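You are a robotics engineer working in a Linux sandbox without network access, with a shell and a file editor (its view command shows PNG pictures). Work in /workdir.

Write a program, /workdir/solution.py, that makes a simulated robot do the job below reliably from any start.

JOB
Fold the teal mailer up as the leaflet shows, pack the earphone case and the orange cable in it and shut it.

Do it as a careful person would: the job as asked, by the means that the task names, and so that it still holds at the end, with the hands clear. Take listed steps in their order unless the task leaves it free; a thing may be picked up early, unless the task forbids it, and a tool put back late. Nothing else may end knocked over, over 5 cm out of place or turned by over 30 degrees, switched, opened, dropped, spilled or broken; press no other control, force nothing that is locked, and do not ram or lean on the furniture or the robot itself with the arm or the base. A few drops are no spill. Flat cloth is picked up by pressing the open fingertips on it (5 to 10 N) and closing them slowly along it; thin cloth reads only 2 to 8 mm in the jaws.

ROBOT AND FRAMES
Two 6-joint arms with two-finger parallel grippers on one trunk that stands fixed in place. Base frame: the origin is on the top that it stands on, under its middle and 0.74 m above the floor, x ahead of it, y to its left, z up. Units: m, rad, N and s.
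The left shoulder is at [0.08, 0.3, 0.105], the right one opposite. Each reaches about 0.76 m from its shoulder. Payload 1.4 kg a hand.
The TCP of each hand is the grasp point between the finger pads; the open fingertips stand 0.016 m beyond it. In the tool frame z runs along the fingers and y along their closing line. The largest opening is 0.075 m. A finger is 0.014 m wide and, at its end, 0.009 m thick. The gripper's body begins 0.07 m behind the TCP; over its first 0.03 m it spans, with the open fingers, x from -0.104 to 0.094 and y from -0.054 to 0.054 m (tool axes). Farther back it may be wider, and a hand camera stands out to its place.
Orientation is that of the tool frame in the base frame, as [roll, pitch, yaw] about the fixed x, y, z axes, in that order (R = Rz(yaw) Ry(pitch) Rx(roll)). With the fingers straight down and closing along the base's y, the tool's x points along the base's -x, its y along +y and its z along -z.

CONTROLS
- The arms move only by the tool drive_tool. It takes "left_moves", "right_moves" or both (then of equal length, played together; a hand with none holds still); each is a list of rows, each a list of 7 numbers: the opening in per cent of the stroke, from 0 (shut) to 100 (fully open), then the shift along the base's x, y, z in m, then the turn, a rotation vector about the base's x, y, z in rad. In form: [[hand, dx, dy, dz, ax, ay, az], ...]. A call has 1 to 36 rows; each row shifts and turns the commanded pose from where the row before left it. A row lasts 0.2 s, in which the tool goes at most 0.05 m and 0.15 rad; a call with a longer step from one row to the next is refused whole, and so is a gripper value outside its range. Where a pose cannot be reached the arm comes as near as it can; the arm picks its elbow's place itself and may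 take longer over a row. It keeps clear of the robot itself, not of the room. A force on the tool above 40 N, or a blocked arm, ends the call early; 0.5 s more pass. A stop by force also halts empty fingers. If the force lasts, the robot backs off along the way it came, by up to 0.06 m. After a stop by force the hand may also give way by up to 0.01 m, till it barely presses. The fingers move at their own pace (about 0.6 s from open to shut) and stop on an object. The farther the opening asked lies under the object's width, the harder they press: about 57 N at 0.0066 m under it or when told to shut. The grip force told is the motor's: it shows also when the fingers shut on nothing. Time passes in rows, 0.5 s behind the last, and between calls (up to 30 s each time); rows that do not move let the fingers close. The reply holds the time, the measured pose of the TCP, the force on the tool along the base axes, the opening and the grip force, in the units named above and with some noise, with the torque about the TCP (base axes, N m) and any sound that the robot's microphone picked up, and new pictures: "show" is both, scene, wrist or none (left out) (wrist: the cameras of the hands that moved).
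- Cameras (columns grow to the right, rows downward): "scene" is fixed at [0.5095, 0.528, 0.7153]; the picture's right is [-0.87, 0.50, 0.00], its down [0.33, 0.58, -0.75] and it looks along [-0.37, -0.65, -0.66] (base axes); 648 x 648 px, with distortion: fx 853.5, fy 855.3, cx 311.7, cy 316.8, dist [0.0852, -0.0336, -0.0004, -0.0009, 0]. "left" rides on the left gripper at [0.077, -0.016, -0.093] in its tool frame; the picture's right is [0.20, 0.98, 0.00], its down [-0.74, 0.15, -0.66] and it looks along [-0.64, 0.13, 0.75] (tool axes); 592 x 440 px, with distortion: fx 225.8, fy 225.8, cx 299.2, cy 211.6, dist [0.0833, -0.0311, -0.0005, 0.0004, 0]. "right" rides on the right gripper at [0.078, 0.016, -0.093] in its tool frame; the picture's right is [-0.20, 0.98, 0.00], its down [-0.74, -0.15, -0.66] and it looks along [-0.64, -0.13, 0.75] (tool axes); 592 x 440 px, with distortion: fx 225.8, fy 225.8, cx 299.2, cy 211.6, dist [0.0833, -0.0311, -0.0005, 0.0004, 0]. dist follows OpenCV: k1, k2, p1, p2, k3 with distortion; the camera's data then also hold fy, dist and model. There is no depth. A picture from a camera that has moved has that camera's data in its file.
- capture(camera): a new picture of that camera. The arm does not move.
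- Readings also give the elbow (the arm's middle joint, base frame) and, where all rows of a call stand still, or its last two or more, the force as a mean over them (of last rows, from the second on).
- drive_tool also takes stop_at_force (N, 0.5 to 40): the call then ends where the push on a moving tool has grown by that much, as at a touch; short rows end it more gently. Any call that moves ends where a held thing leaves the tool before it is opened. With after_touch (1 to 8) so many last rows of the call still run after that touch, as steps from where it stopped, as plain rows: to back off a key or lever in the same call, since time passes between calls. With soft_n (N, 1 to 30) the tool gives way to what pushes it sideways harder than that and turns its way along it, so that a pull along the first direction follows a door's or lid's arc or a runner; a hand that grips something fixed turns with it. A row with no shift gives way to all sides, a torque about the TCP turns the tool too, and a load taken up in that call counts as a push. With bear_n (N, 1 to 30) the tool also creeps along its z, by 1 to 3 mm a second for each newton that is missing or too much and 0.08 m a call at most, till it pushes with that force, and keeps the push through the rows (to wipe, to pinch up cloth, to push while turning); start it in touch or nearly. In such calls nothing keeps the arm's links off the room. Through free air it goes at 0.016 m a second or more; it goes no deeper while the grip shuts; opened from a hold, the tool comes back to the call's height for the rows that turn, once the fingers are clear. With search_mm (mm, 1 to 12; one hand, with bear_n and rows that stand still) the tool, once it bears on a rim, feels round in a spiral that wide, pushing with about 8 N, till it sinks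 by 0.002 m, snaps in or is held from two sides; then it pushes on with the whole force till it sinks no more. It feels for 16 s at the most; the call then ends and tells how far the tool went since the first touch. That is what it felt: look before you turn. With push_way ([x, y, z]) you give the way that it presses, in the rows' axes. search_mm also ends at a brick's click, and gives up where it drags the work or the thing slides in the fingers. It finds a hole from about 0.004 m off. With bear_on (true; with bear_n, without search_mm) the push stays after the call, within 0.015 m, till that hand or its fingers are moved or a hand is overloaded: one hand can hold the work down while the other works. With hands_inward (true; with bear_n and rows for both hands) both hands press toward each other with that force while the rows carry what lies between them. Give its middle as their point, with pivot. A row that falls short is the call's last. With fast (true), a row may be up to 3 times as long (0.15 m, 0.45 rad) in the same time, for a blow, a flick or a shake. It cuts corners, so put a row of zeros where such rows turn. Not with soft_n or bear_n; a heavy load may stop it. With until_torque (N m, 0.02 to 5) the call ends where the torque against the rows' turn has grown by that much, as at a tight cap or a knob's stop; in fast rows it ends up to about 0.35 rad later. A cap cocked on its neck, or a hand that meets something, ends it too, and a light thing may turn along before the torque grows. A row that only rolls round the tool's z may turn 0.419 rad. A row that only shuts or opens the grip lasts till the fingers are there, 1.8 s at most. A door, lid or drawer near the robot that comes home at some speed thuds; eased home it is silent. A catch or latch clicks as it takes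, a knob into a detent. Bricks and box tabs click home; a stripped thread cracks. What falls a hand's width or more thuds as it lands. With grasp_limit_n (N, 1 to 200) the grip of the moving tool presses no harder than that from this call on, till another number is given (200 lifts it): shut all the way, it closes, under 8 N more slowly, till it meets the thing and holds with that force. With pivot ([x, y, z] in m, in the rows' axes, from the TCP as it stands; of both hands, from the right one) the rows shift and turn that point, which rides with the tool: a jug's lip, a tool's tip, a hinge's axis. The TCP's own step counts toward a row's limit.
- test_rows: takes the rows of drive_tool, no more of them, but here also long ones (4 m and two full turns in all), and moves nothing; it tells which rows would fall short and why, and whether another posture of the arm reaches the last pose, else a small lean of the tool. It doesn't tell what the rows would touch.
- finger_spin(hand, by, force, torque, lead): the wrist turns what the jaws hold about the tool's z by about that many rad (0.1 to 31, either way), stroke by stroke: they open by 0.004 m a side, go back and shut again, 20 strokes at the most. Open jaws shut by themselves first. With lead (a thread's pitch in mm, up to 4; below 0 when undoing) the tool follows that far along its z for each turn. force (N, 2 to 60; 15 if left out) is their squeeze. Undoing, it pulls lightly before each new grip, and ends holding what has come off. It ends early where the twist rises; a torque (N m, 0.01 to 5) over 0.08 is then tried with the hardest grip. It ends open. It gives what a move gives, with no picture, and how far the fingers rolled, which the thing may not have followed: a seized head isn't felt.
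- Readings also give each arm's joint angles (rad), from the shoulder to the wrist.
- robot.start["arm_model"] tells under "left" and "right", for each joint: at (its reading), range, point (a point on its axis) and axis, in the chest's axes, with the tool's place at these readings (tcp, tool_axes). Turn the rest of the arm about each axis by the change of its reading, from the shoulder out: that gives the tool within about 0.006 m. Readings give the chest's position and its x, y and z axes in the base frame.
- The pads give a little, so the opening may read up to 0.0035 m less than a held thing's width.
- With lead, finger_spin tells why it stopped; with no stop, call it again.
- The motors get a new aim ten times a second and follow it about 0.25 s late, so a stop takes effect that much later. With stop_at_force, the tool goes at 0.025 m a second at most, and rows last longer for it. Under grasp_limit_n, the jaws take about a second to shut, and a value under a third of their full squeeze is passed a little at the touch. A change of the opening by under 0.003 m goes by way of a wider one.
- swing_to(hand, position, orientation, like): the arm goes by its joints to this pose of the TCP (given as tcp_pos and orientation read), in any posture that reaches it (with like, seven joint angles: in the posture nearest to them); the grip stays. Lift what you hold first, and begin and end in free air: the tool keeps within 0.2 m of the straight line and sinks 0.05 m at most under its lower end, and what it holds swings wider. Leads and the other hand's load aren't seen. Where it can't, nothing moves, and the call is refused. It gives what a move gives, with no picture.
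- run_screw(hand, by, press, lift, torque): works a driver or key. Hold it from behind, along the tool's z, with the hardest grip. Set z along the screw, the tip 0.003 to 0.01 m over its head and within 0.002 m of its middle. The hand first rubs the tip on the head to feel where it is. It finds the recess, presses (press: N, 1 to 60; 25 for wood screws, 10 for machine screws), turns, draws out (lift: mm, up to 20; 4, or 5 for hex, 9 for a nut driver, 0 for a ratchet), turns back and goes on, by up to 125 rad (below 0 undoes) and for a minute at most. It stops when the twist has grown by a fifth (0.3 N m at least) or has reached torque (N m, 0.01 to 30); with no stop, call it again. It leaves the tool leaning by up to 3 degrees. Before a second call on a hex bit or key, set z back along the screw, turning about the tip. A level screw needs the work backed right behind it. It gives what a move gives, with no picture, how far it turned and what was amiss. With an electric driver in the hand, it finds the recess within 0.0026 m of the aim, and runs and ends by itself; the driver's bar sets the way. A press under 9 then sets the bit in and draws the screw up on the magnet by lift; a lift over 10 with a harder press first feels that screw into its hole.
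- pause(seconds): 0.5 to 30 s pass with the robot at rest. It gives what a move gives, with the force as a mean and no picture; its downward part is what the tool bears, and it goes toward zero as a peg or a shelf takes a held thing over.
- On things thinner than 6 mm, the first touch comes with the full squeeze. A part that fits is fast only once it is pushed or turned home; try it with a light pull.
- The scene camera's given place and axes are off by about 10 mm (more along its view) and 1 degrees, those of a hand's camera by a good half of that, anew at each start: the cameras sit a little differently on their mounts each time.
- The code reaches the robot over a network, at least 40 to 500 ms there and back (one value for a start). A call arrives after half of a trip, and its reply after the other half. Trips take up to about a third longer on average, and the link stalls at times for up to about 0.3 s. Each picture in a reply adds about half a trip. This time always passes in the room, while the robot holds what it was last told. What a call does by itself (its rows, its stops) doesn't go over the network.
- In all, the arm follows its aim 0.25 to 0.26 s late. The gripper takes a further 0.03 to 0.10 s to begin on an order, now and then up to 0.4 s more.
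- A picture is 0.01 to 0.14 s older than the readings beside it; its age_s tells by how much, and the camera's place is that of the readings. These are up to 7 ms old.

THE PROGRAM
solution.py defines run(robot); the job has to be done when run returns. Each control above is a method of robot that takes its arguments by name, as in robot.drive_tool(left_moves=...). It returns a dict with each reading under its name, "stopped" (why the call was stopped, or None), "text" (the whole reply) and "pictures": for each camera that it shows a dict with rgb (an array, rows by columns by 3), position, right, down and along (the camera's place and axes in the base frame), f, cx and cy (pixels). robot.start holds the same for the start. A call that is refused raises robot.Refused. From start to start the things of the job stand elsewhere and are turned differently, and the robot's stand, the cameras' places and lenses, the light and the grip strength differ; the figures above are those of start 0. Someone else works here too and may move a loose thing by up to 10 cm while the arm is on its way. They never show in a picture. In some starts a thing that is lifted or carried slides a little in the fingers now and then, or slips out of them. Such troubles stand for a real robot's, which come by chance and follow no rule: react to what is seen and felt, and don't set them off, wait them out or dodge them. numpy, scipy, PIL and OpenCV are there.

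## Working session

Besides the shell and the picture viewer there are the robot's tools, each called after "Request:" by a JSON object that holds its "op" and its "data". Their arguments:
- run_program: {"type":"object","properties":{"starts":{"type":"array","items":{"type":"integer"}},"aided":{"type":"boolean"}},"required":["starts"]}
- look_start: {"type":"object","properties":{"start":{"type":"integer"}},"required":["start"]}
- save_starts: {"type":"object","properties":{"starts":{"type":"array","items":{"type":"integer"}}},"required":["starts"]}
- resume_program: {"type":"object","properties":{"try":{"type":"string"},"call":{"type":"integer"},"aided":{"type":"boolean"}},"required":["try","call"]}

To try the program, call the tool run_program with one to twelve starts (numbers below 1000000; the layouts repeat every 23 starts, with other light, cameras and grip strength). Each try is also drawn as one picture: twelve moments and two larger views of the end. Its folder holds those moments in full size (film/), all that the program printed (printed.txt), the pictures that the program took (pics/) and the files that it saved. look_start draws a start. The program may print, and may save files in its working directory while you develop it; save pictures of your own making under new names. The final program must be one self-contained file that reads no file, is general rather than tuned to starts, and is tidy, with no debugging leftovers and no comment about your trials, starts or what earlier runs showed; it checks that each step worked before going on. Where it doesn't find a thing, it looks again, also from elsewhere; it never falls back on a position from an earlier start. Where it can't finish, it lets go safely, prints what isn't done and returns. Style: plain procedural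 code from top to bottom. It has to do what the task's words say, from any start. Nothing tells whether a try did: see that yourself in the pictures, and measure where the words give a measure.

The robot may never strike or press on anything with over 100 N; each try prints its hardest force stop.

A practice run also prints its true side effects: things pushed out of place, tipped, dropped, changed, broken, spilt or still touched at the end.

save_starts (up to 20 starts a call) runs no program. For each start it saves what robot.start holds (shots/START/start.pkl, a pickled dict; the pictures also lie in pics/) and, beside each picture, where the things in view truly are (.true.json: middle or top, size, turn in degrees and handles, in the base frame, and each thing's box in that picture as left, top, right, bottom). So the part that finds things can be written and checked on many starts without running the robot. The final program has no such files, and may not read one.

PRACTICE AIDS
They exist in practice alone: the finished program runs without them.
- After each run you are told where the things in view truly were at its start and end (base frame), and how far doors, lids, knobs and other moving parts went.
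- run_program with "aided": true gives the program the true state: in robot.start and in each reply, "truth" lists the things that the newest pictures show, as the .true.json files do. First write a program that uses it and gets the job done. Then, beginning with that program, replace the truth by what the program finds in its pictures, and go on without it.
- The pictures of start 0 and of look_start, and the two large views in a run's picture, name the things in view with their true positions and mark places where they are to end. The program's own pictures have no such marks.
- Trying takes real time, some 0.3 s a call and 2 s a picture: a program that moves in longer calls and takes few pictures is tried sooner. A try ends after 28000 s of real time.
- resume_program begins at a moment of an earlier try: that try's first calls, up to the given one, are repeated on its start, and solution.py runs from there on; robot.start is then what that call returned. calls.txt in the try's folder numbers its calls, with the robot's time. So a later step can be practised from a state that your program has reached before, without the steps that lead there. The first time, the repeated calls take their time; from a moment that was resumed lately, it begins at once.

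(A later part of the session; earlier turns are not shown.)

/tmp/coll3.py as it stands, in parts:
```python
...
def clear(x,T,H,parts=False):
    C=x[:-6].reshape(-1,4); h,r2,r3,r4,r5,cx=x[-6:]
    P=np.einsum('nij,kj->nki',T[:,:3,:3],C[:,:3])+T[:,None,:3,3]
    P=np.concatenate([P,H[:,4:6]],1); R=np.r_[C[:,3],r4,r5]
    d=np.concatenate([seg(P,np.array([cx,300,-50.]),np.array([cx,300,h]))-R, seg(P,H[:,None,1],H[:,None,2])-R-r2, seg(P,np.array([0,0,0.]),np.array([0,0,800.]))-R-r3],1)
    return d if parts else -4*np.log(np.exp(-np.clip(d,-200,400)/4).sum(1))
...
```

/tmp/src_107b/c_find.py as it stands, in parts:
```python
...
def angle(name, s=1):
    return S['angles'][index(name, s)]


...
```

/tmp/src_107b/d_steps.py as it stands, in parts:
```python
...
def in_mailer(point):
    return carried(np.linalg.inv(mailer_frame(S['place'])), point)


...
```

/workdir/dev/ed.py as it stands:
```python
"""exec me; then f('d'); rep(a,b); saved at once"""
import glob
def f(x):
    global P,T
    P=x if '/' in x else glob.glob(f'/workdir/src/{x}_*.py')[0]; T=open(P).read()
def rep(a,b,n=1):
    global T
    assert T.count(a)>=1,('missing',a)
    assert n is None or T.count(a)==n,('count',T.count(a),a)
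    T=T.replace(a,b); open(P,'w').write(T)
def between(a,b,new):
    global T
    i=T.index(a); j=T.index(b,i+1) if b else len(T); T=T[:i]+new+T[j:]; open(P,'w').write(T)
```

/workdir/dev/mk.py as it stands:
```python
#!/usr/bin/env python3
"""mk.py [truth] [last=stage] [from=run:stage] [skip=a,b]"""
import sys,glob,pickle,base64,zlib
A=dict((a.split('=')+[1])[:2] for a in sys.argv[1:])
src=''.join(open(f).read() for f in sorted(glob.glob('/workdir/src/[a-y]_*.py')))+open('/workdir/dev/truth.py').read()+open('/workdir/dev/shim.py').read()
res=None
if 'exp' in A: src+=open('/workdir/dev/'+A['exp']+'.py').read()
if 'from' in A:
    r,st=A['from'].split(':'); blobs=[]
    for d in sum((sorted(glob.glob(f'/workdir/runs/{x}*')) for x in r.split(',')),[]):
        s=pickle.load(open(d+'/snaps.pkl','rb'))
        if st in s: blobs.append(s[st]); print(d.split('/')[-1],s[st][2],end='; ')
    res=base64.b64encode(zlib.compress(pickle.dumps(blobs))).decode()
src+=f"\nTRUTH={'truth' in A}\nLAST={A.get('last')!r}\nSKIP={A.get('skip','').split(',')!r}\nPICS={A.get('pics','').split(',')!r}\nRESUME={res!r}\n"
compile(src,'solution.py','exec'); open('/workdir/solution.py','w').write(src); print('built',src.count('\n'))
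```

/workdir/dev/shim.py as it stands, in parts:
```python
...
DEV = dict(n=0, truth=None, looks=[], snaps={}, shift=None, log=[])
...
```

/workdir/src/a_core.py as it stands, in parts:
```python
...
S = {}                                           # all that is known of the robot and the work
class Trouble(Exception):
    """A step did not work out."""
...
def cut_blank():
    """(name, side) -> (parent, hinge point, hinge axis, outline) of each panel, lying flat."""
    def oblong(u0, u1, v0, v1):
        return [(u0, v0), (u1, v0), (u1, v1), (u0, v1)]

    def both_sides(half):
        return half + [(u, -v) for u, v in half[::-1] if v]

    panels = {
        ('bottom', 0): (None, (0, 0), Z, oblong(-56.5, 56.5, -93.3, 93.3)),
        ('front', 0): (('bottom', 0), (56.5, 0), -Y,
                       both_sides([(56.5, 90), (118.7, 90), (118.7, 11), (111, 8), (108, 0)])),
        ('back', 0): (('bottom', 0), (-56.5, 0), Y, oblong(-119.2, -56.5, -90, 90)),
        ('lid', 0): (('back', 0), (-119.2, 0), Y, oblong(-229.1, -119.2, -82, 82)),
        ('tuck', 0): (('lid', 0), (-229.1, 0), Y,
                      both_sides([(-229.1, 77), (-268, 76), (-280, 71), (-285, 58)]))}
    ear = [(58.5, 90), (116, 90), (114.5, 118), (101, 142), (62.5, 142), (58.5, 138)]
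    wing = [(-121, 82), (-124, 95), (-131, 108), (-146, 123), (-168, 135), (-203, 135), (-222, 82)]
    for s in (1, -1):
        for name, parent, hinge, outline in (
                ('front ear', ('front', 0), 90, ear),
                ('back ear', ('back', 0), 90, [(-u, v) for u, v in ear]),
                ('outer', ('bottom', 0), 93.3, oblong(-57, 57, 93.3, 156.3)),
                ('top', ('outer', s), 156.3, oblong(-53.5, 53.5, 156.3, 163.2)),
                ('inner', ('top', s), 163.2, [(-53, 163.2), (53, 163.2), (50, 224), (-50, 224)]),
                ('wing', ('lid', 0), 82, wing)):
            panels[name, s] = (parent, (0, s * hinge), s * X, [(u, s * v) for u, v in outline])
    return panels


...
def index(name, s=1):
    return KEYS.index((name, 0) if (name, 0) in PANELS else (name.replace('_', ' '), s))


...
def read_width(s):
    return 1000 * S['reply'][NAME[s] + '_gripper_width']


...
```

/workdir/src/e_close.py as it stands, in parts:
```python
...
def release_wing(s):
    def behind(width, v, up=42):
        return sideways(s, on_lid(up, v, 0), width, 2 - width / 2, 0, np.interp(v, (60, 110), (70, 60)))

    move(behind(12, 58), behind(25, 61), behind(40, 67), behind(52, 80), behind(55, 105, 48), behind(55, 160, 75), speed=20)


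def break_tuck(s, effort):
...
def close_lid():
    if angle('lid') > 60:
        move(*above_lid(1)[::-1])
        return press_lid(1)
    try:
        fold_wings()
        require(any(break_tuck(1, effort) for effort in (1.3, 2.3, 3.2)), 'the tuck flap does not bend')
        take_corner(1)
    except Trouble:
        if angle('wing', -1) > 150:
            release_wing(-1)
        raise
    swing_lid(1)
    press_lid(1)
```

```bash
cd /workdir; cat > /tmp/e2.py <<'EOF'
exec(open('/workdir/dev/ed.py').read())
f('e')
rep("""        if angle('wing', -1) > 150:
            release_wing(-1)
        raise
""","""        for s in (1, -1):
            if 1.2 < read_width(s) < 12:
                release_wing(s)
        raise
""")
rep("""behind(55, 160, 75), speed=20)
""","""behind(55, 160, 75), speed=20)
    S['angles'][index('wing', s)] = min(angle('wing', s), 103)
""")
EOF
python3 /tmp/e2.py
cat > dev/f1.py <<'EOF'

# ======== fault injection ========
_require, _release_wing, _break_tuck, _overshoot, _begin2 = require, release_wing, break_tuck, overshoot, begin
ONCE = set()
def once(key):
    if key in ONCE: return False
    ONCE.add(key); print('INJECT', key); return True
def begin(spy):
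    _begin2(spy); ONCE.clear(); DEV['mode'] = int(abs(sum(spy.start['left_joint angles']) + sum(spy.start['right_joint angles'])) * 1000 + 0.5) % 3; print('MODE', DEV['mode'])
def require(c, w):
    if DEV['mode'] == 1 and w == 'a wing of the lid stands out' and once(w): c = False
    if DEV['mode'] == 0 and w == 'the lid is not down' and once(w): c = False
    if DEV['mode'] == 0 and w == 'the earphone case does not lie well in the box' and once(w): c = False; DEV['bad'] = 1
    _require(c, w)
def overshoot(thing, seen):
    out = _overshoot(thing, seen); print('   OVER', thing, round(out, 1), in_mailer([*seen[:2], 0]))
    if DEV.get('bad') and sys._getframe(1).f_lineno - sys._getframe(1).f_code.co_firstlineno > 6: DEV['bad'] = 0; return 5
    return out
def release_wing(s):
    if DEV['mode'] == 2 and s == -1 and once('release'): raise Trouble('injected')
    _release_wing(s)
def break_tuck(s, effort):
    out = _break_tuck(s, effort); print('   BREAK', effort, out, angle('tuck'))
    return out and not (DEV['mode'] == 2 and once('break'))
EOF
cat >> dev/dry.py <<'EOF'
S['angles'][index('lid')]=5; S['angles'][index('wing',-1)]=103; close_lid(); close_lid(); print('again ok')
EOF
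python3 dev/dry.py 106_start133 case; python3 dev/mk.py exp=f1; python3 - <<'EOF'
import re
for n in [211,212,213,214,215,216,217,218,219,220,221,224]: print(n,n%23,end='; ')
EOF
```

```text
== case 0
  require the earphone case does not lie well in the box
== cable 25
  require the orange cable does not lie well in the box
== lid 51
ok 154
again ok
built 1861
211 4; 212 5; 213 6; 214 7; 215 8; 216 9; 217 10; 218 11; 219 12; 220 13; 221 14; 224 17; 
```

Request:
{"op": "run_program", "data": {"starts": [211,212,213,214,215,216,217,218,219,220,221,224]}}

```text
start 211: the program ran to its end; ended at 873 s after 557 calls; force stops 0; side effects: none; picture: runs/108_start211/film.png
truly, at the start (base frame, m): teal mailer middle [0.212, -0.09, 0.002], turned 70.0 degrees; earphone case middle [0.141, 0.194, 0.01], turned 129.0 degrees; teal mailer inside top [0.209, -0.089, 0.003], turned 70.0 degrees; orange cable middle [0.242, -0.416, 0.009], turned -162.0 degrees; yellow cloth middle [0.181, -0.615, 0.006]; teal mailer right inner wall middle [0.279, 0.092, 0.002], turned to 0.0 degrees (shut 90.0, open 0.0); teal mailer right wall top middle [0.267, 0.06, 0.002], turned to 0.0 degrees (shut 90.0, open 0.0); teal mailer right outer wall middle [0.255, 0.027, 0.002], turned to -0.0 degrees (shut 90.0, open 0.0); teal mailer right front ear middle [0.333, -0.012, 0.002], turned to -0.0 degrees (shut 90.0, open 0.0); teal mailer right back ear middle [0.171, 0.047, 0.002], turned to 0.0 degrees (shut 90.0, open 0.0); teal mailer left inner wall middle [0.145, -0.273, 0.002], turned to 0.0 degrees (shut 90.0, open 0.0); teal mailer right lid wing middle [0.085, 0.069, 0.002], turned to 0.0 degrees (shut 90.0, open 0.0); teal mailer left wall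 top middle [0.157, -0.24, 0.002], turned to 0.0 degrees (shut 90.0, open 0.0); teal mailer left front ear middle [0.254, -0.228, 0.002], turned to -0.0 degrees (shut 90.0, open 0.0); teal mailer left outer wall middle [0.169, -0.208, 0.002], turned to -0.0 degrees (shut 90.0, open 0.0); teal mailer front wall middle [0.295, -0.121, 0.002], turned to 0.0 degrees (shut 90.0, open 0.0)
truly, at the end (base frame, m): teal mailer middle [0.299, 0.023, 0.002], turned 93.0 degrees; teal mailer right wall top middle [0.294, 0.113, 0.065], turned to 85.7 degrees (shut 90.0, open 0.0); teal mailer right outer wall middle [0.293, 0.116, 0.033], turned to 89.5 degrees (shut 90.0, open 0.0); teal mailer right inner wall middle [0.294, 0.109, 0.034], turned to 93.7 degrees (shut 90.0, open 0.0); teal mailer right lid wing middle [0.289, 0.099, 0.039], turned to 102.9 degrees (shut 90.0, open 0.0); teal mailer right front ear middle [0.329, 0.115, 0.034], turned to 89.6 degrees (shut 90.0, open 0.0); teal mailer left wall top middle [0.304, -0.067, 0.065], turned to 84.6 degrees (shut 90.0, open 0.0); teal mailer left outer wall middle [0.305, -0.071, 0.033], turned to 89.5 degrees (shut 90.0, open 0.0); teal mailer left inner wall middle [0.304, -0.063, 0.034], turned to 94.7 degrees (shut 90.0, open 0.0); teal mailer left lid wing middle [0.298, -0.054, 0.04], turned to 103.2 degrees (shut 90.0, open 0.0); teal mailer left front ear middle [0.339, -0.065, 0.034], turned to 89.6 degrees (shut 90.0, open 0.0); teal mailer lid middle [0.294, 0.023, 0.062], turned to 95.6 degrees (shut 90.0, open 0.0); teal mailer back wall middle [0.241, 0.019, 0.033], turned to 86.8 degrees (shut 90.0, open 0.0); teal mailer tuck flap middle [0.351, 0.026, 0.032], turned to 83.3 degrees (shut 90.0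, open 0.0); teal mailer front wall middle [0.359, 0.026, 0.033], turned to 83.6 degrees (shut 90.0, open 0.0); yellow cloth middle [0.181, -0.615, 0.006]
truly, parts that move: teal mailer right inner wall turns from 90 (shut) to 0 (open) degrees: 0 at the start, 0 to 110.3 on the way, 93.7 at the end; teal mailer right wall top turns from 90 (shut) to 0 (open) degrees: 0 at the start, 0 to 97.9 on the way, 85.7 at the end; teal mailer right outer wall turns from 90 (shut) to 0 (open) degrees: -0 at the start, -0.1 to 91 on the way, 89.5 at the end; teal mailer right front ear turns from 90 (shut) to 0 (open) degrees: -0 at the start, -42.2 to 157.8 on the way, 89.6 at the end; teal mailer right back ear turns from 90 (shut) to 0 (open) degrees: 0 at the start, -69.7 to 172 on the way, 89.5 at the end; teal mailer left inner wall turns from 90 (shut) to 0 (open) degrees: 0 at the start, 0 to 110.5 on the way, 94.7 at the end; teal mailer right lid wing turns from 90 (shut) to 0 (open) degrees: 0 at the start, -0.4 to 172 on the way, 102.9 at the end; teal mailer left wall top turns from 90 (shut) to 0 (open) degrees: 0 at the start, 0 to 90.7 on the way, 84.6 at the end

start 212: the program ran to its end; ended at 1146 s after 645 calls; force stops 0; side effects: none; picture: runs/108_start212/film.png
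truly, at the start (base frame, m): teal mailer middle [0.24, -0.095, 0.002], turned 106.0 degrees; earphone case middle [0.168, 0.185, 0.01], turned 120.0 degrees; teal mailer inside top [0.236, -0.096, 0.003], turned 106.0 degrees; orange cable middle [0.144, -0.433, 0.009], turned 154.0 degrees; yellow cloth middle [0.181, -0.615, 0.006]; blue towel middle [-0.093, -0.617, 0.01]; teal mailer right front ear middle [0.292, 0.04, 0.002], turned to -0.0 degrees (shut 90.0, open 0.0); teal mailer right inner wall middle [0.187, 0.092, 0.002], turned to 0.0 degrees (shut 90.0, open 0.0); teal mailer right wall top middle [0.196, 0.059, 0.002], turned to 0.0 degrees (shut 90.0, open 0.0); teal mailer right outer wall middle [0.206, 0.025, 0.002], turned to -0.0 degrees (shut 90.0, open 0.0); teal mailer front wall middle [0.324, -0.071, 0.002], turned to 0.0 degrees (shut 90.0, open 0.0); teal mailer left lid wing middle [0.101, -0.244, 0.002], turned to 0.0 degrees (shut 90.0, open 0.0); teal mailer right back ear middle [0.125, -0.008, 0.002], turned to 0.0 degrees (shut 90.0, open 0.0); teal mailer left inner wall middle [0.294, -0.281, 0.002], turned to 0.0 degrees (shut 90.0, open 0.0); teal mailer left back ear middle [0.188, -0.229, 0.002], turned to 0.0 degrees (shut 90.0, open 0.0)
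truly, at the end (base frame, m): teal mailer middle [0.281, 0.005, 0.002], turned 99.0 degrees; teal mailer right wall top middle [0.267, 0.094, 0.065], turned to 83.9 degrees (shut 90.0, open 0.0); teal mailer left wall top middle [0.295, -0.085, 0.065], turned to 83.4 degrees (shut 90.0, open 0.0); teal mailer right outer wall middle [0.267, 0.097, 0.033], turned to 89.6 degrees (shut 90.0, open 0.0); teal mailer right front ear middle [0.302, 0.099, 0.034], turned to 89.7 degrees (shut 90.0, open 0.0); teal mailer left outer wall middle [0.296, -0.088, 0.033], turned to 89.6 degrees (shut 90.0, open 0.0); teal mailer right lid wing middle [0.269, 0.08, 0.04], turned to 102.9 degrees (shut 90.0, open 0.0); teal mailer left inner wall middle [0.295, -0.081, 0.034], turned to 95.9 degrees (shut 90.0, open 0.0); teal mailer left front ear middle [0.33, -0.079, 0.034], turned to 89.6 degrees (shut 90.0, open 0.0); teal mailer lid middle [0.281, 0.004, 0.062], turned to 91.2 degrees (shut 90.0, open 0.0); teal mailer tuck flap middle [0.335, 0.013, 0.032], turned to 88.2 degrees (shut 90.0, open 0.0); teal mailer front wall middle [0.341, 0.014, 0.033], turned to 83.5 degrees (shut 90.0, open 0.0); teal mailer back wall middle [0.226, -0.004, 0.033], turned to 91.2 degrees (shut 90.0, open 0.0); yellow cloth middle [0.181, -0.615, 0.006]
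truly, parts that move: teal mailer right front ear turns from 90 (shut) to 0 (open) degrees: -0 at the start, -41 to 160.2 on the way, 89.7 at the end; teal mailer right inner wall turns from 90 (shut) to 0 (open) degrees: 0 at the start, -0.1 to 109.7 on the way, 95.4 at the end; teal mailer right wall top turns from 90 (shut) to 0 (open) degrees: 0 at the start, 0 to 94.1 on the way, 83.9 at the end; teal mailer right outer wall turns from 90 (shut) to 0 (open) degrees: -0 at the start, -0.1 to 90.7 on the way, 89.6 at the end; teal mailer front wall turns from 90 (shut) to 0 (open) degrees: 0 at the start, -1.5 to 150 on the way, 83.5 at the end; teal mailer left lid wing turns from 90 (shut) to 0 (open) degrees: 0 at the start, -2.4 to 172 on the way, 103 at the end; teal mailer right back ear turns from 90 (shut) to 0 (open) degrees: 0 at the start, -68.5 to 172 on the way, 89.5 at the end; teal mailer left inner wall turns from 90 (shut) to 0 (open) degrees: 0 at the start, 0 to 110.1 on the way, 95.9 at the end

start 213: the program ran to its end; ended at 909 s after 556 calls; force stops 0; side effects: none; picture: runs/108_start213/film.png
truly, at the start (base frame, m): teal mailer middle [0.208, -0.114, 0.002], turned 101.0 degrees; earphone case middle [0.165, 0.182, 0.01], turned 92.0 degrees; teal mailer inside top [0.204, -0.114, 0.003], turned 101.0 degrees; orange cable middle [0.152, -0.439, 0.009], turned 156.0 degrees; teal mailer left front ear middle [0.314, -0.21, 0.002], turned to -0.0 degrees (shut 90.0, open 0.0); teal mailer left inner wall middle [0.244, -0.304, 0.002], turned to 0.0 degrees (shut 90.0, open 0.0); teal mailer left wall top middle [0.238, -0.271, 0.002], turned to 0.0 degrees (shut 90.0, open 0.0); teal mailer left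 outer wall middle [0.231, -0.236, 0.002], turned to -0.0 degrees (shut 90.0, open 0.0); teal mailer front wall middle [0.294, -0.097, 0.002], turned to 0.0 degrees (shut 90.0, open 0.0); teal mailer left back ear middle [0.144, -0.243, 0.002], turned to 0.0 degrees (shut 90.0, open 0.0); teal mailer right front ear middle [0.272, 0.015, 0.002], turned to -0.0 degrees (shut 90.0, open 0.0); teal mailer right inner wall middle [0.172, 0.077, 0.002], turned to 0.0 degrees (shut 90.0, open 0.0); teal mailer back wall middle [0.121, -0.13, 0.002], turned to -0.0 degrees (shut 90.0, open 0.0); teal mailer right wall top middle [0.178, 0.043, 0.002], turned to 0.0 degrees (shut 90.0, open 0.0); teal mailer left lid wing middle [0.056, -0.25, 0.002], turned to 0.0 degrees (shut 90.0, open 0.0); teal mailer right outer wall middle [0.185, 0.009, 0.002], turned to -0.0 degrees (shut 90.0, open 0.0)
truly, at the end (base frame, m): earphone case middle [0.327, 0.052, 0.013], turned 98.0 degrees; teal mailer right wall top middle [0.296, 0.099, 0.065], turned to 87.6 degrees (shut 90.0, open 0.0); teal mailer right outer wall middle [0.296, 0.102, 0.033], turned to 89.5 degrees (shut 90.0, open 0.0); teal mailer right inner wall middle [0.297, 0.095, 0.034], turned to 91.8 degrees (shut 90.0, open 0.0); teal mailer right front ear middle [0.331, 0.103, 0.034], turned to 89.6 degrees (shut 90.0, open 0.0); teal mailer left wall top middle [0.318, -0.081, 0.065], turned to 85.2 degrees (shut 90.0, open 0.0); teal mailer right lid wing middle [0.295, 0.086, 0.039], turned to 99.0 degrees (shut 90.0, open 0.0); teal mailer left outer wall middle [0.318, -0.084, 0.033], turned to 89.6 degrees (shut 90.0, open 0.0); teal mailer left inner wall middle [0.317, -0.077, 0.034], turned to 94.1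 degrees (shut 90.0, open 0.0); teal mailer left front ear middle [0.352, -0.076, 0.034], turned to 89.6 degrees (shut 90.0, open 0.0); teal mailer lid middle [0.304, 0.009, 0.062], turned to 93.2 degrees (shut 90.0, open 0.0); teal mailer back wall middle [0.25, 0.002, 0.033], turned to 89.2 degrees (shut 90.0, open 0.0); teal mailer tuck flap middle [0.359, 0.015, 0.032], turned to 86.0 degrees (shut 90.0, open 0.0); teal mailer front wall middle [0.366, 0.016, 0.033], turned to 83.7 degrees (shut 90.0, open 0.0); yellow cloth middle [0.181, -0.615, 0.006]
truly, parts that move: teal mailer left front ear turns from 90 (shut) to 0 (open) degrees: -0 at the start, -39 to 162.4 on the way, 89.6 at the end; teal mailer left inner wall turns from 90 (shut) to 0 (open) degrees: 0 at the start, 0 to 110.8 on the way, 94.1 at the end; teal mailer left wall top turns from 90 (shut) to 0 (open) degrees: 0 at the start, 0 to 92 on the way, 85.2 at the end; teal mailer left outer wall turns from 90 (shut) to 0 (open) degrees: -0 at the start, -0 to 91.1 on the way, 89.6 at the end; teal mailer front wall turns from 90 (shut) to 0 (open) degrees: 0 at the start, -1.2 to 149.7 on the way, 83.7 at the end; teal mailer left back ear turns from 90 (shut) to 0 (open) degrees: 0 at the start, -69.2 to 172 on the way, 89.5 at the end; teal mailer right front ear turns from 90 (shut) to 0 (open) degrees: -0 at the start, -39.6 to 162.9 on the way, 89.6 at the end; teal mailer right inner wall turns from 90 (shut) to 0 (open) degrees: 0 at the start, 0 to 110 on the way, 91.8 at the end

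start 214: the program ran to its end; ended at 843 s after 571 calls; force stops 0; side effects: none; picture: runs/108_start214/film.png
truly, at the start (base frame, m): teal mailer middle [0.171, -0.112, 0.002], turned 116.0 degrees; earphone case middle [0.153, 0.225, 0.01], turned 95.0 degrees; teal mailer inside top [0.168, -0.114, 0.003], turned 116.0 degrees; orange cable middle [0.188, -0.385, 0.009], turned 154.0 degrees; yellow cloth middle [0.181, -0.565, 0.006]; blue towel middle [-0.093, -0.567, 0.01]; teal mailer right front ear middle [0.198, 0.029, 0.002], turned to -0.0 degrees (shut 90.0, open 0.0); teal mailer left inner wall middle [0.257, -0.287, 0.002], turned to 0.0 degrees (shut 90.0, open 0.0); teal mailer left lid wing middle [0.061, -0.284, 0.002], turned to 0.0 degrees (shut 90.0, open 0.0); teal mailer left wall top middle [0.242, -0.256, 0.002], turned to 0.0 degrees (shut 90.0, open 0.0); teal mailer left back ear middle [0.144, -0.254, 0.002], turned to 0.0 degrees (shut 90.0, open 0.0); teal mailer right inner wall middle [0.086, 0.062, 0.002], turned to 0.0 degrees (shut 90.0, open 0.0); teal mailer right wall top middle [0.101, 0.031, 0.002], turned to 0.0 degrees (shut 90.0, open 0.0); teal mailer front wall middle [0.25, -0.074, 0.002], turned to 0.0 degrees (shut 90.0, open 0.0); teal mailer left outer wall middle [0.226, -0.225, 0.002], turned to -0.0 degrees (shut 90.0, open 0.0); teal mailer right outer wall middle [0.116, 0.0, 0.002], turned to -0.0 degrees (shut 90.0, open 0.0)
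truly, at the end (base frame, m): teal mailer middle [0.287, 0.011, 0.002], turned 96.0 degrees; teal mailer right wall top middle [0.278, 0.101, 0.065], turned to 86.5 degrees (shut 90.0, open 0.0); teal mailer right outer wall middle [0.278, 0.104, 0.033], turned to 89.5 degrees (shut 90.0, open 0.0); teal mailer right front ear middle [0.313, 0.104, 0.034], turned to 89.7 degrees (shut 90.0, open 0.0); teal mailer right inner wall middle [0.278, 0.097, 0.034], turned to 92.8 degrees (shut 90.0, open 0.0); teal mailer right lid wing middle [0.275, 0.087, 0.04], turned to 103.1 degrees (shut 90.0, open 0.0); teal mailer left wall top middle [0.295, -0.079, 0.065], turned to 82.9 degrees (shut 90.0, open 0.0); teal mailer left outer wall middle [0.296, -0.082, 0.033], turned to 89.6 degrees (shut 90.0, open 0.0); teal mailer left inner wall middle [0.295, -0.075, 0.034], turned to 96.4 degrees (shut 90.0, open 0.0); teal mailer left front ear middle [0.33, -0.075, 0.034], turned to 89.6 degrees (shut 90.0, open 0.0); teal mailer lid middle [0.283, 0.011, 0.062], turned to 94.3 degrees (shut 90.0, open 0.0); teal mailer back wall middle [0.229, 0.006, 0.033], turned to 88.1 degrees (shut 90.0, open 0.0); teal mailer tuck flap middle [0.339, 0.016, 0.032], turned to 84.8 degrees (shut 90.0, open 0.0); teal mailer front wall middle [0.346, 0.017, 0.033], turned to 83.5 degrees (shut 90.0, open 0.0); yellow cloth middle [0.181, -0.565, 0.006]
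truly, parts that move: teal mailer right front ear turns from 90 (shut) to 0 (open) degrees: -0 at the start, -49 to 158.8 on the way, 89.7 at the end; teal mailer left inner wall turns from 90 (shut) to 0 (open) degrees: 0 at the start, -0.1 to 110.5 on the way, 96.4 at the end; teal mailer left lid wing turns from 90 (shut) to 0 (open) degrees: 0 at the start, -2.7 to 172 on the way, 103.2 at the end; teal mailer left wall top turns from 90 (shut) to 0 (open) degrees: 0 at the start, -0.1 to 91.5 on the way, 82.9 at the end; teal mailer left back ear turns from 90 (shut) to 0 (open) degrees: 0 at the start, -69.3 to 171.9 on the way, 89.5 at the end; teal mailer right inner wall turns from 90 (shut) to 0 (open) degrees: 0 at the start, 0 to 110.4 on the way, 92.8 at the end; teal mailer right wall top turns from 90 (shut) to 0 (open) degrees: 0 at the start, 0 to 99 on the way, 86.5 at the end; teal mailer front wall turns from 90 (shut) to 0 (open) degrees: 0 at the start, -1.5 to 152.1 on the way, 83.5 at the end

start 215: the program ran to its end; ended at 823 s after 565 calls; force stops 0; side effects: none; picture: runs/108_start215/film.png
truly, at the start (base frame, m): teal mailer middle [0.185, -0.133, 0.002], turned 81.0 degrees; earphone case middle [0.196, 0.221, 0.01], turned 85.0 degrees; teal mailer inside top [0.181, -0.132, 0.003], turned 81.0 degrees; orange cable middle [0.142, -0.425, 0.009], turned -155.0 degrees; yellow cloth middle [0.181, -0.615, 0.006]; blue towel middle [-0.093, -0.617, 0.01]; teal mailer left inner wall middle [0.155, -0.325, 0.002], turned to 0.0 degrees (shut 90.0, open 0.0); teal mailer left wall top middle [0.16, -0.291, 0.002], turned to 0.0 degrees (shut 90.0, open 0.0); teal mailer right inner wall middle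 [0.216, 0.059, 0.002], turned to 0.0 degrees (shut 90.0, open 0.0); teal mailer right wall top middle [0.211, 0.025, 0.002], turned to 0.0 degrees (shut 90.0, open 0.0); teal mailer left outer wall middle [0.166, -0.256, 0.002], turned to -0.0 degrees (shut 90.0, open 0.0); teal mailer left back ear middle [0.082, -0.233, 0.002], turned to 0.0 degrees (shut 90.0, open 0.0); teal mailer right front ear middle [0.289, -0.033, 0.002], turned to -0.0 degrees (shut 90.0, open 0.0); teal mailer right outer wall middle [0.205, -0.01, 0.002], turned to -0.0 degrees (shut 90.0, open 0.0); teal mailer left front ear middle [0.253, -0.26, 0.002], turned to -0.0 degrees (shut 90.0, open 0.0); teal mailer left lid wing middle [-0.004, -0.209, 0.002], turned to 0.0 degrees (shut 90.0, open 0.0)
truly, at the end (base frame, m): teal mailer middle [0.29, 0.011, 0.002], turned 95.0 degrees; teal mailer right wall top middle [0.282, 0.101, 0.065], turned to 86.1 degrees (shut 90.0, open 0.0); teal mailer right outer wall middle [0.281, 0.104, 0.033], turned to 89.5 degrees (shut 90.0, open 0.0); teal mailer right inner wall middle [0.282, 0.097, 0.034], turned to 93.3 degrees (shut 90.0, open 0.0); teal mailer right front ear middle [0.317, 0.104, 0.034], turned to 89.7 degrees (shut 90.0, open 0.0); teal mailer left wall top middle [0.299, -0.079, 0.065], turned to 86.0 degrees (shut 90.0, open 0.0); teal mailer left outer wall middle [0.299, -0.082, 0.033], turned to 89.5 degrees (shut 90.0, open 0.0); teal mailer left inner wall middle [0.298, -0.075, 0.034], turned to 93.3 degrees (shut 90.0, open 0.0); teal mailer left front ear middle [0.334, -0.075, 0.034], turned to 89.7 degrees (shut 90.0, open 0.0); teal mailer lid middle [0.287, 0.011, 0.062], turned to 94.0 degrees (shut 90.0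, open 0.0); teal mailer back wall middle [0.233, 0.005, 0.033], turned to 88.4 degrees (shut 90.0, open 0.0); teal mailer tuck flap middle [0.342, 0.016, 0.032], turned to 85.1 degrees (shut 90.0, open 0.0); teal mailer front wall middle [0.35, 0.017, 0.033], turned to 83.6 degrees (shut 90.0, open 0.0); yellow cloth middle [0.181, -0.615, 0.006]
truly, parts that move: teal mailer left inner wall turns from 90 (shut) to 0 (open) degrees: 0 at the start, 0 to 109.9 on the way, 93.3 at the end; teal mailer left wall top turns from 90 (shut) to 0 (open) degrees: 0 at the start, 0 to 93.9 on the way, 86 at the end; teal mailer right inner wall turns from 90 (shut) to 0 (open) degrees: 0 at the start, 0 to 110.3 on the way, 93.3 at the end; teal mailer right wall top turns from 90 (shut) to 0 (open) degrees: 0 at the start, 0 to 96.4 on the way, 86.1 at the end; teal mailer left outer wall turns from 90 (shut) to 0 (open) degrees: -0 at the start, -0.2 to 91.1 on the way, 89.5 at the end; teal mailer left back ear turns from 90 (shut) to 0 (open) degrees: 0 at the start, -70.3 to 170 on the way, 89.5 at the end; teal mailer right front ear turns from 90 (shut) to 0 (open) degrees: -0 at the start, -38.3 to 160.2 on the way, 89.7 at the end; teal mailer right outer wall turns from 90 (shut) to 0 (open) degrees: -0 at the start, -0.1 to 90.8 on the way, 89.5 at the end

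start 216: the program ran to its end; ended at 1021 s after 552 calls; force stops 0; side effects: none; picture: runs/108_start216/film.png
truly, at the start (base frame, m): teal mailer middle [0.25, -0.163, 0.002], turned 95.0 degrees; earphone case middle [0.128, 0.187, 0.01], turned 129.0 degrees; teal mailer inside top [0.246, -0.163, 0.003], turned 95.0 degrees; orange cable middle [0.155, -0.442, 0.009], turned 168.0 degrees; teal mailer left front ear middle [0.347, -0.27, 0.002], turned to -0.0 degrees (shut 90.0, open 0.0); teal mailer left wall top middle [0.264, -0.322, 0.002], turned to 0.0 degrees (shut 90.0, open 0.0); teal mailer left outer wall middle [0.261, -0.288, 0.002], turned to -0.0 degrees (shut 90.0, open 0.0); teal mailer left inner wall middle [0.268, -0.356, 0.002], turned to 0.0 degrees (shut 90.0, open 0.0); teal mailer front wall middle [0.337, -0.155, 0.002], turned to 0.0 degrees (shut 90.0, open 0.0); teal mailer left back ear middle [0.174, -0.286, 0.002], turned to 0.0 degrees (shut 90.0, open 0.0); teal mailer right front ear middle [0.325, -0.041, 0.002], turned to -0.0 degrees (shut 90.0, open 0.0); teal mailer back wall middle [0.162, -0.171, 0.002], turned to -0.0 degrees (shut 90.0, open 0.0); teal mailer right outer wall middle [0.238, -0.039, 0.002], turned to -0.0 degrees (shut 90.0, open 0.0); teal mailer right inner wall middle [0.232, 0.03, 0.002], turned to 0.0 degrees (shut 90.0, open 0.0); teal mailer left lid wing middle [0.085, -0.284, 0.002], turned to 0.0 degrees (shut 90.0, open 0.0); teal mailer right wall top middle [0.235, -0.004, 0.002], turned to 0.0 degrees (shut 90.0, open 0.0)
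truly, at the end (base frame, m): teal mailer right wall top middle [0.315, 0.101, 0.065], turned to 87.0 degrees (shut 90.0, open 0.0); teal mailer right outer wall middle [0.315, 0.104, 0.033], turned to 89.5 degrees (shut 90.0, open 0.0); teal mailer left wall top middle [0.319, -0.08, 0.065], turned to 86.6 degrees (shut 90.0, open 0.0); teal mailer right inner wall middle [0.315, 0.097, 0.034], turned to 92.3 degrees (shut 90.0, open 0.0); teal mailer right lid wing middle [0.309, 0.087, 0.039], turned to 103.1 degrees (shut 90.0, open 0.0); teal mailer right front ear middle [0.35, 0.101, 0.034], turned to 89.5 degrees (shut 90.0, open 0.0); teal mailer left outer wall middle [0.319, -0.083, 0.033], turned to 89.5 degrees (shut 90.0, open 0.0); teal mailer left inner wall middle [0.319, -0.076, 0.034], turned to 92.8 degrees (shut 90.0, open 0.0); teal mailer left front ear middle [0.354, -0.079, 0.034], turned to 89.5 degrees (shut 90.0, open 0.0); teal mailer lid middle [0.312, 0.01, 0.062], turned to 96.1 degrees (shut 90.0, open 0.0); teal mailer back wall middle [0.259, 0.009, 0.033], turned to 86.3 degrees (shut 90.0, open 0.0); teal mailer tuck flap middle [0.369, 0.012, 0.032], turned to 82.8 degrees (shut 90.0, open 0.0); teal mailer front wall middle [0.377, 0.012, 0.033], turned to 83.8 degrees (shut 90.0, open 0.0); yellow cloth middle [0.181, -0.615, 0.006]
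truly, parts that move: teal mailer left front ear turns from 90 (shut) to 0 (open) degrees: -0 at the start, -35.1 to 167.7 on the way, 89.5 at the end; teal mailer left wall top turns from 90 (shut) to 0 (open) degrees: 0 at the start, 0 to 94.5 on the way, 86.6 at the end; teal mailer left outer wall turns from 90 (shut) to 0 (open) degrees: -0 at the start, -0 to 91.2 on the way, 89.5 at the end; teal mailer left inner wall turns from 90 (shut) to 0 (open) degrees: 0 at the start, 0 to 110.2 on the way, 92.8 at the end; teal mailer front wall turns from 90 (shut) to 0 (open) degrees: 0 at the start, -1.8 to 148.6 on the way, 83.8 at the end; teal mailer left back ear turns from 90 (shut) to 0 (open) degrees: 0 at the start, -69.2 to 172 on the way, 89.5 at the end; teal mailer right front ear turns from 90 (shut) to 0 (open) degrees: -0 at the start, -35.1 to 159.7 on the way, 89.5 at the end; teal mailer back wall turns from 90 (shut) to 0 (open) degrees: -0 at the start, -0.8 to 159.7 on the way, 86.3 at the end

start 217: the program ran to its end; ended at 887 s after 632 calls; force stops 0; side effects: none; picture: runs/108_start217/film.png
truly, at the start (base frame, m): teal mailer middle [0.232, -0.033, 0.002], turned 95.0 degrees; earphone case middle [0.114, 0.174, 0.01], turned 78.0 degrees; teal mailer inside top [0.228, -0.034, 0.003], turned 95.0 degrees; orange cable middle [0.206, -0.419, 0.009], turned -145.0 degrees; yellow cloth middle [0.181, -0.615, 0.006]; teal mailer right front ear middle [0.308, 0.089, 0.002], turned to -0.0 degrees (shut 90.0, open 0.0); teal mailer right inner wall middle [0.215, 0.16, 0.002], turned to 0.0 degrees (shut 90.0, open 0.0); teal mailer right wall top middle [0.218, 0.126, 0.002], turned to 0.0 degrees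 (shut 90.0, open 0.0); teal mailer right outer wall middle [0.221, 0.091, 0.002], turned to -0.0 degrees (shut 90.0, open 0.0); teal mailer left inner wall middle [0.248, -0.227, 0.002], turned to 0.0 degrees (shut 90.0, open 0.0); blue towel middle [-0.093, -0.617, 0.01]; teal mailer left wall top middle [0.245, -0.193, 0.002], turned to 0.0 degrees (shut 90.0, open 0.0); teal mailer front wall middle [0.319, -0.026, 0.002], turned to 0.0 degrees (shut 90.0, open 0.0); teal mailer right back ear middle [0.135, 0.074, 0.002], turned to 0.0 degrees (shut 90.0, open 0.0); teal mailer left outer wall middle [0.242, -0.158, 0.002], turned to -0.0 degrees (shut 90.0, open 0.0); teal mailer left back ear middle [0.155, -0.155, 0.002], turned to 0.0 degrees (shut 90.0, open 0.0)
truly, at the end (base frame, m): teal mailer middle [0.284, 0.012, 0.002], turned 97.0 degrees; teal mailer right wall top middle [0.272, 0.102, 0.065], turned to 85.9 degrees (shut 90.0, open 0.0); teal mailer right outer wall middle [0.272, 0.105, 0.033], turned to 89.6 degrees (shut 90.0, open 0.0); teal mailer right front ear middle [0.307, 0.106, 0.034], turned to 89.8 degrees (shut 90.0, open 0.0); teal mailer right inner wall middle [0.273, 0.098, 0.034], turned to 93.5 degrees (shut 90.0, open 0.0); teal mailer left wall top middle [0.295, -0.077, 0.065], turned to 80.3 degrees (shut 90.0, open 0.0); teal mailer right lid wing middle [0.27, 0.088, 0.04], turned to 103.1 degrees (shut 90.0, open 0.0); teal mailer left outer wall middle [0.295, -0.081, 0.033], turned to 89.6 degrees (shut 90.0, open 0.0); teal mailer left inner wall middle [0.294, -0.074, 0.035], turned to 99.0 degrees (shut 90.0, open 0.0); teal mailer left front ear middle [0.33, -0.073, 0.034], turned to 89.5 degrees (shut 90.0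, open 0.0); teal mailer lid middle [0.281, 0.012, 0.062], turned to 93.8 degrees (shut 90.0, open 0.0); teal mailer tuck flap middle [0.336, 0.019, 0.032], turned to 85.3 degrees (shut 90.0, open 0.0); teal mailer back wall middle [0.227, 0.005, 0.033], turned to 88.6 degrees (shut 90.0, open 0.0); teal mailer front wall middle [0.343, 0.02, 0.033], turned to 83.5 degrees (shut 90.0, open 0.0); yellow cloth middle [0.181, -0.615, 0.006]
truly, parts that move: teal mailer right front ear turns from 90 (shut) to 0 (open) degrees: -0 at the start, -40.9 to 160.9 on the way, 89.8 at the end; teal mailer right inner wall turns from 90 (shut) to 0 (open) degrees: 0 at the start, 0 to 110.7 on the way, 93.5 at the end; teal mailer right wall top turns from 90 (shut) to 0 (open) degrees: 0 at the start, 0 to 97.3 on the way, 85.9 at the end; teal mailer right outer wall turns from 90 (shut) to 0 (open) degrees: -0 at the start, -0.1 to 90.7 on the way, 89.6 at the end; teal mailer left inner wall turns from 90 (shut) to 0 (open) degrees: 0 at the start, 0 to 110.7 on the way, 99 at the end; teal mailer left wall top turns from 90 (shut) to 0 (open) degrees: 0 at the start, 0 to 89.7 on the way, 80.3 at the end; teal mailer front wall turns from 90 (shut) to 0 (open) degrees: 0 at the start, -1.5 to 150 on the way, 83.5 at the end; teal mailer right back ear turns from 90 (shut) to 0 (open) degrees: 0 at the start, -70 to 172 on the way, 89.5 at the end

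start 218: the program ran to its end; ended at 885 s after 553 calls; force stops 0; side effects: none; picture: runs/108_start218/film.png
truly, at the start (base frame, m): teal mailer middle [0.231, -0.186, 0.002], turned 55.0 degrees; teal mailer inside top [0.228, -0.184, 0.003], turned 55.0 degrees; orange cable middle [0.149, -0.448, 0.009], turned -159.0 degrees; teal mailer front wall middle [0.303, -0.236, 0.002], turned to 0.0 degrees (shut 90.0, open 0.0); teal mailer right front ear middle [0.368, -0.141, 0.002], turned to -0.0 degrees (shut 90.0, open 0.0); teal mailer left front ear middle [0.237, -0.33, 0.002], turned to -0.0 degrees (shut 90.0, open 0.0); teal mailer right outer wall middle [0.302, -0.083, 0.002], turned to -0.0 degrees (shut 90.0, open 0.0); teal mailer left outer wall middle [0.16, -0.289, 0.002], turned to -0.0 degrees (shut 90.0, open 0.0); teal mailer right wall top middle [0.322, -0.055, 0.002], turned to 0.0 degrees (shut 90.0, open 0.0); teal mailer left wall top middle [0.14, -0.318, 0.002], turned to 0.0 degrees (shut 90.0, open 0.0); teal mailer right inner wall middle [0.342, -0.026, 0.002], turned to 0.0 degrees (shut 90.0, open 0.0); teal mailer left inner wall middle [0.121, -0.346, 0.002], turned to 0.0 degrees (shut 90.0, open 0.0); teal mailer back wall middle [0.159, -0.136, 0.002], turned to -0.0 degrees (shut 90.0, open 0.0); teal mailer right back ear middle [0.225, -0.042, 0.002], turned to 0.0 degrees (shut 90.0, open 0.0); teal mailer left back ear middle [0.094, -0.231, 0.002], turned to 0.0 degrees (shut 90.0, open 0.0); teal mailer lid middle [0.088, -0.087, 0.002], turned to -0.0 degrees (shut 90.0, open 0.0)
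truly, at the end (base frame, m): teal mailer middle [0.302, 0.002, 0.002], turned 91.0 degrees; teal mailer right wall top middle [0.3, 0.092, 0.065], turned to 84.3 degrees (shut 90.0, open 0.0); teal mailer right outer wall middle [0.3, 0.095, 0.033], turned to 89.6 degrees (shut 90.0, open 0.0); teal mailer left wall top middle [0.304, -0.088, 0.065], turned to 83.6 degrees (shut 90.0, open 0.0); teal mailer right inner wall middle [0.3, 0.088, 0.034], turned to 95.0 degrees (shut 90.0, open 0.0); teal mailer right front ear middle [0.334, 0.093, 0.034], turned to 89.5 degrees (shut 90.0, open 0.0); teal mailer right lid wing middle [0.298, 0.079, 0.04], turned to 102.7 degrees (shut 90.0, open 0.0); teal mailer left outer wall middle [0.304, -0.092, 0.033], turned to 89.6 degrees (shut 90.0, open 0.0); teal mailer left inner wall middle [0.304, -0.084, 0.034], turned to 95.7 degrees (shut 90.0, open 0.0); teal mailer left front ear middle [0.338, -0.087, 0.034], turned to 89.5 degrees (shut 90.0, open 0.0); teal mailer lid middle [0.3, 0.002, 0.062], turned to 92.9 degrees (shut 90.0, open 0.0); teal mailer back wall middle [0.245, 0.001, 0.033], turned to 89.6 degrees (shut 90.0, open 0.0); teal mailer tuck flap middle [0.355, 0.003, 0.032], turned to 86.4 degrees (shut 90.0, open 0.0); teal mailer front wall middle [0.361, 0.003, 0.033], turned to 84.9 degrees (shut 90.0, open 0.0); yellow cloth middle [0.181, -0.615, 0.006]
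truly, parts that move: teal mailer front wall turns from 90 (shut) to 0 (open) degrees: 0 at the start, -1.6 to 156.7 on the way, 84.9 at the end; teal mailer right front ear turns from 90 (shut) to 0 (open) degrees: -0 at the start, -64.3 to 160.3 on the way, 89.5 at the end; teal mailer left front ear turns from 90 (shut) to 0 (open) degrees: -0 at the start, -56.4 to 157.1 on the way, 89.5 at the end; teal mailer right outer wall turns from 90 (shut) to 0 (open) degrees: -0 at the start, -0.1 to 90.7 on the way, 89.6 at the end; teal mailer left outer wall turns from 90 (shut) to 0 (open) degrees: -0 at the start, -0 to 90.6 on the way, 89.6 at the end; teal mailer right wall top turns from 90 (shut) to 0 (open) degrees: 0 at the start, 0 to 95.5 on the way, 84.3 at the end; teal mailer left wall top turns from 90 (shut) to 0 (open) degrees: 0 at the start, 0 to 91.9 on the way, 83.6 at the end; teal mailer right inner wall turns from 90 (shut) to 0 (open) degrees: 0 at the start, 0 to 110 on the way, 95 at the end

start 219: the program ran to its end; ended at 876 s after 573 calls; force stops 0; side effects: none; picture: runs/108_start219/film.png
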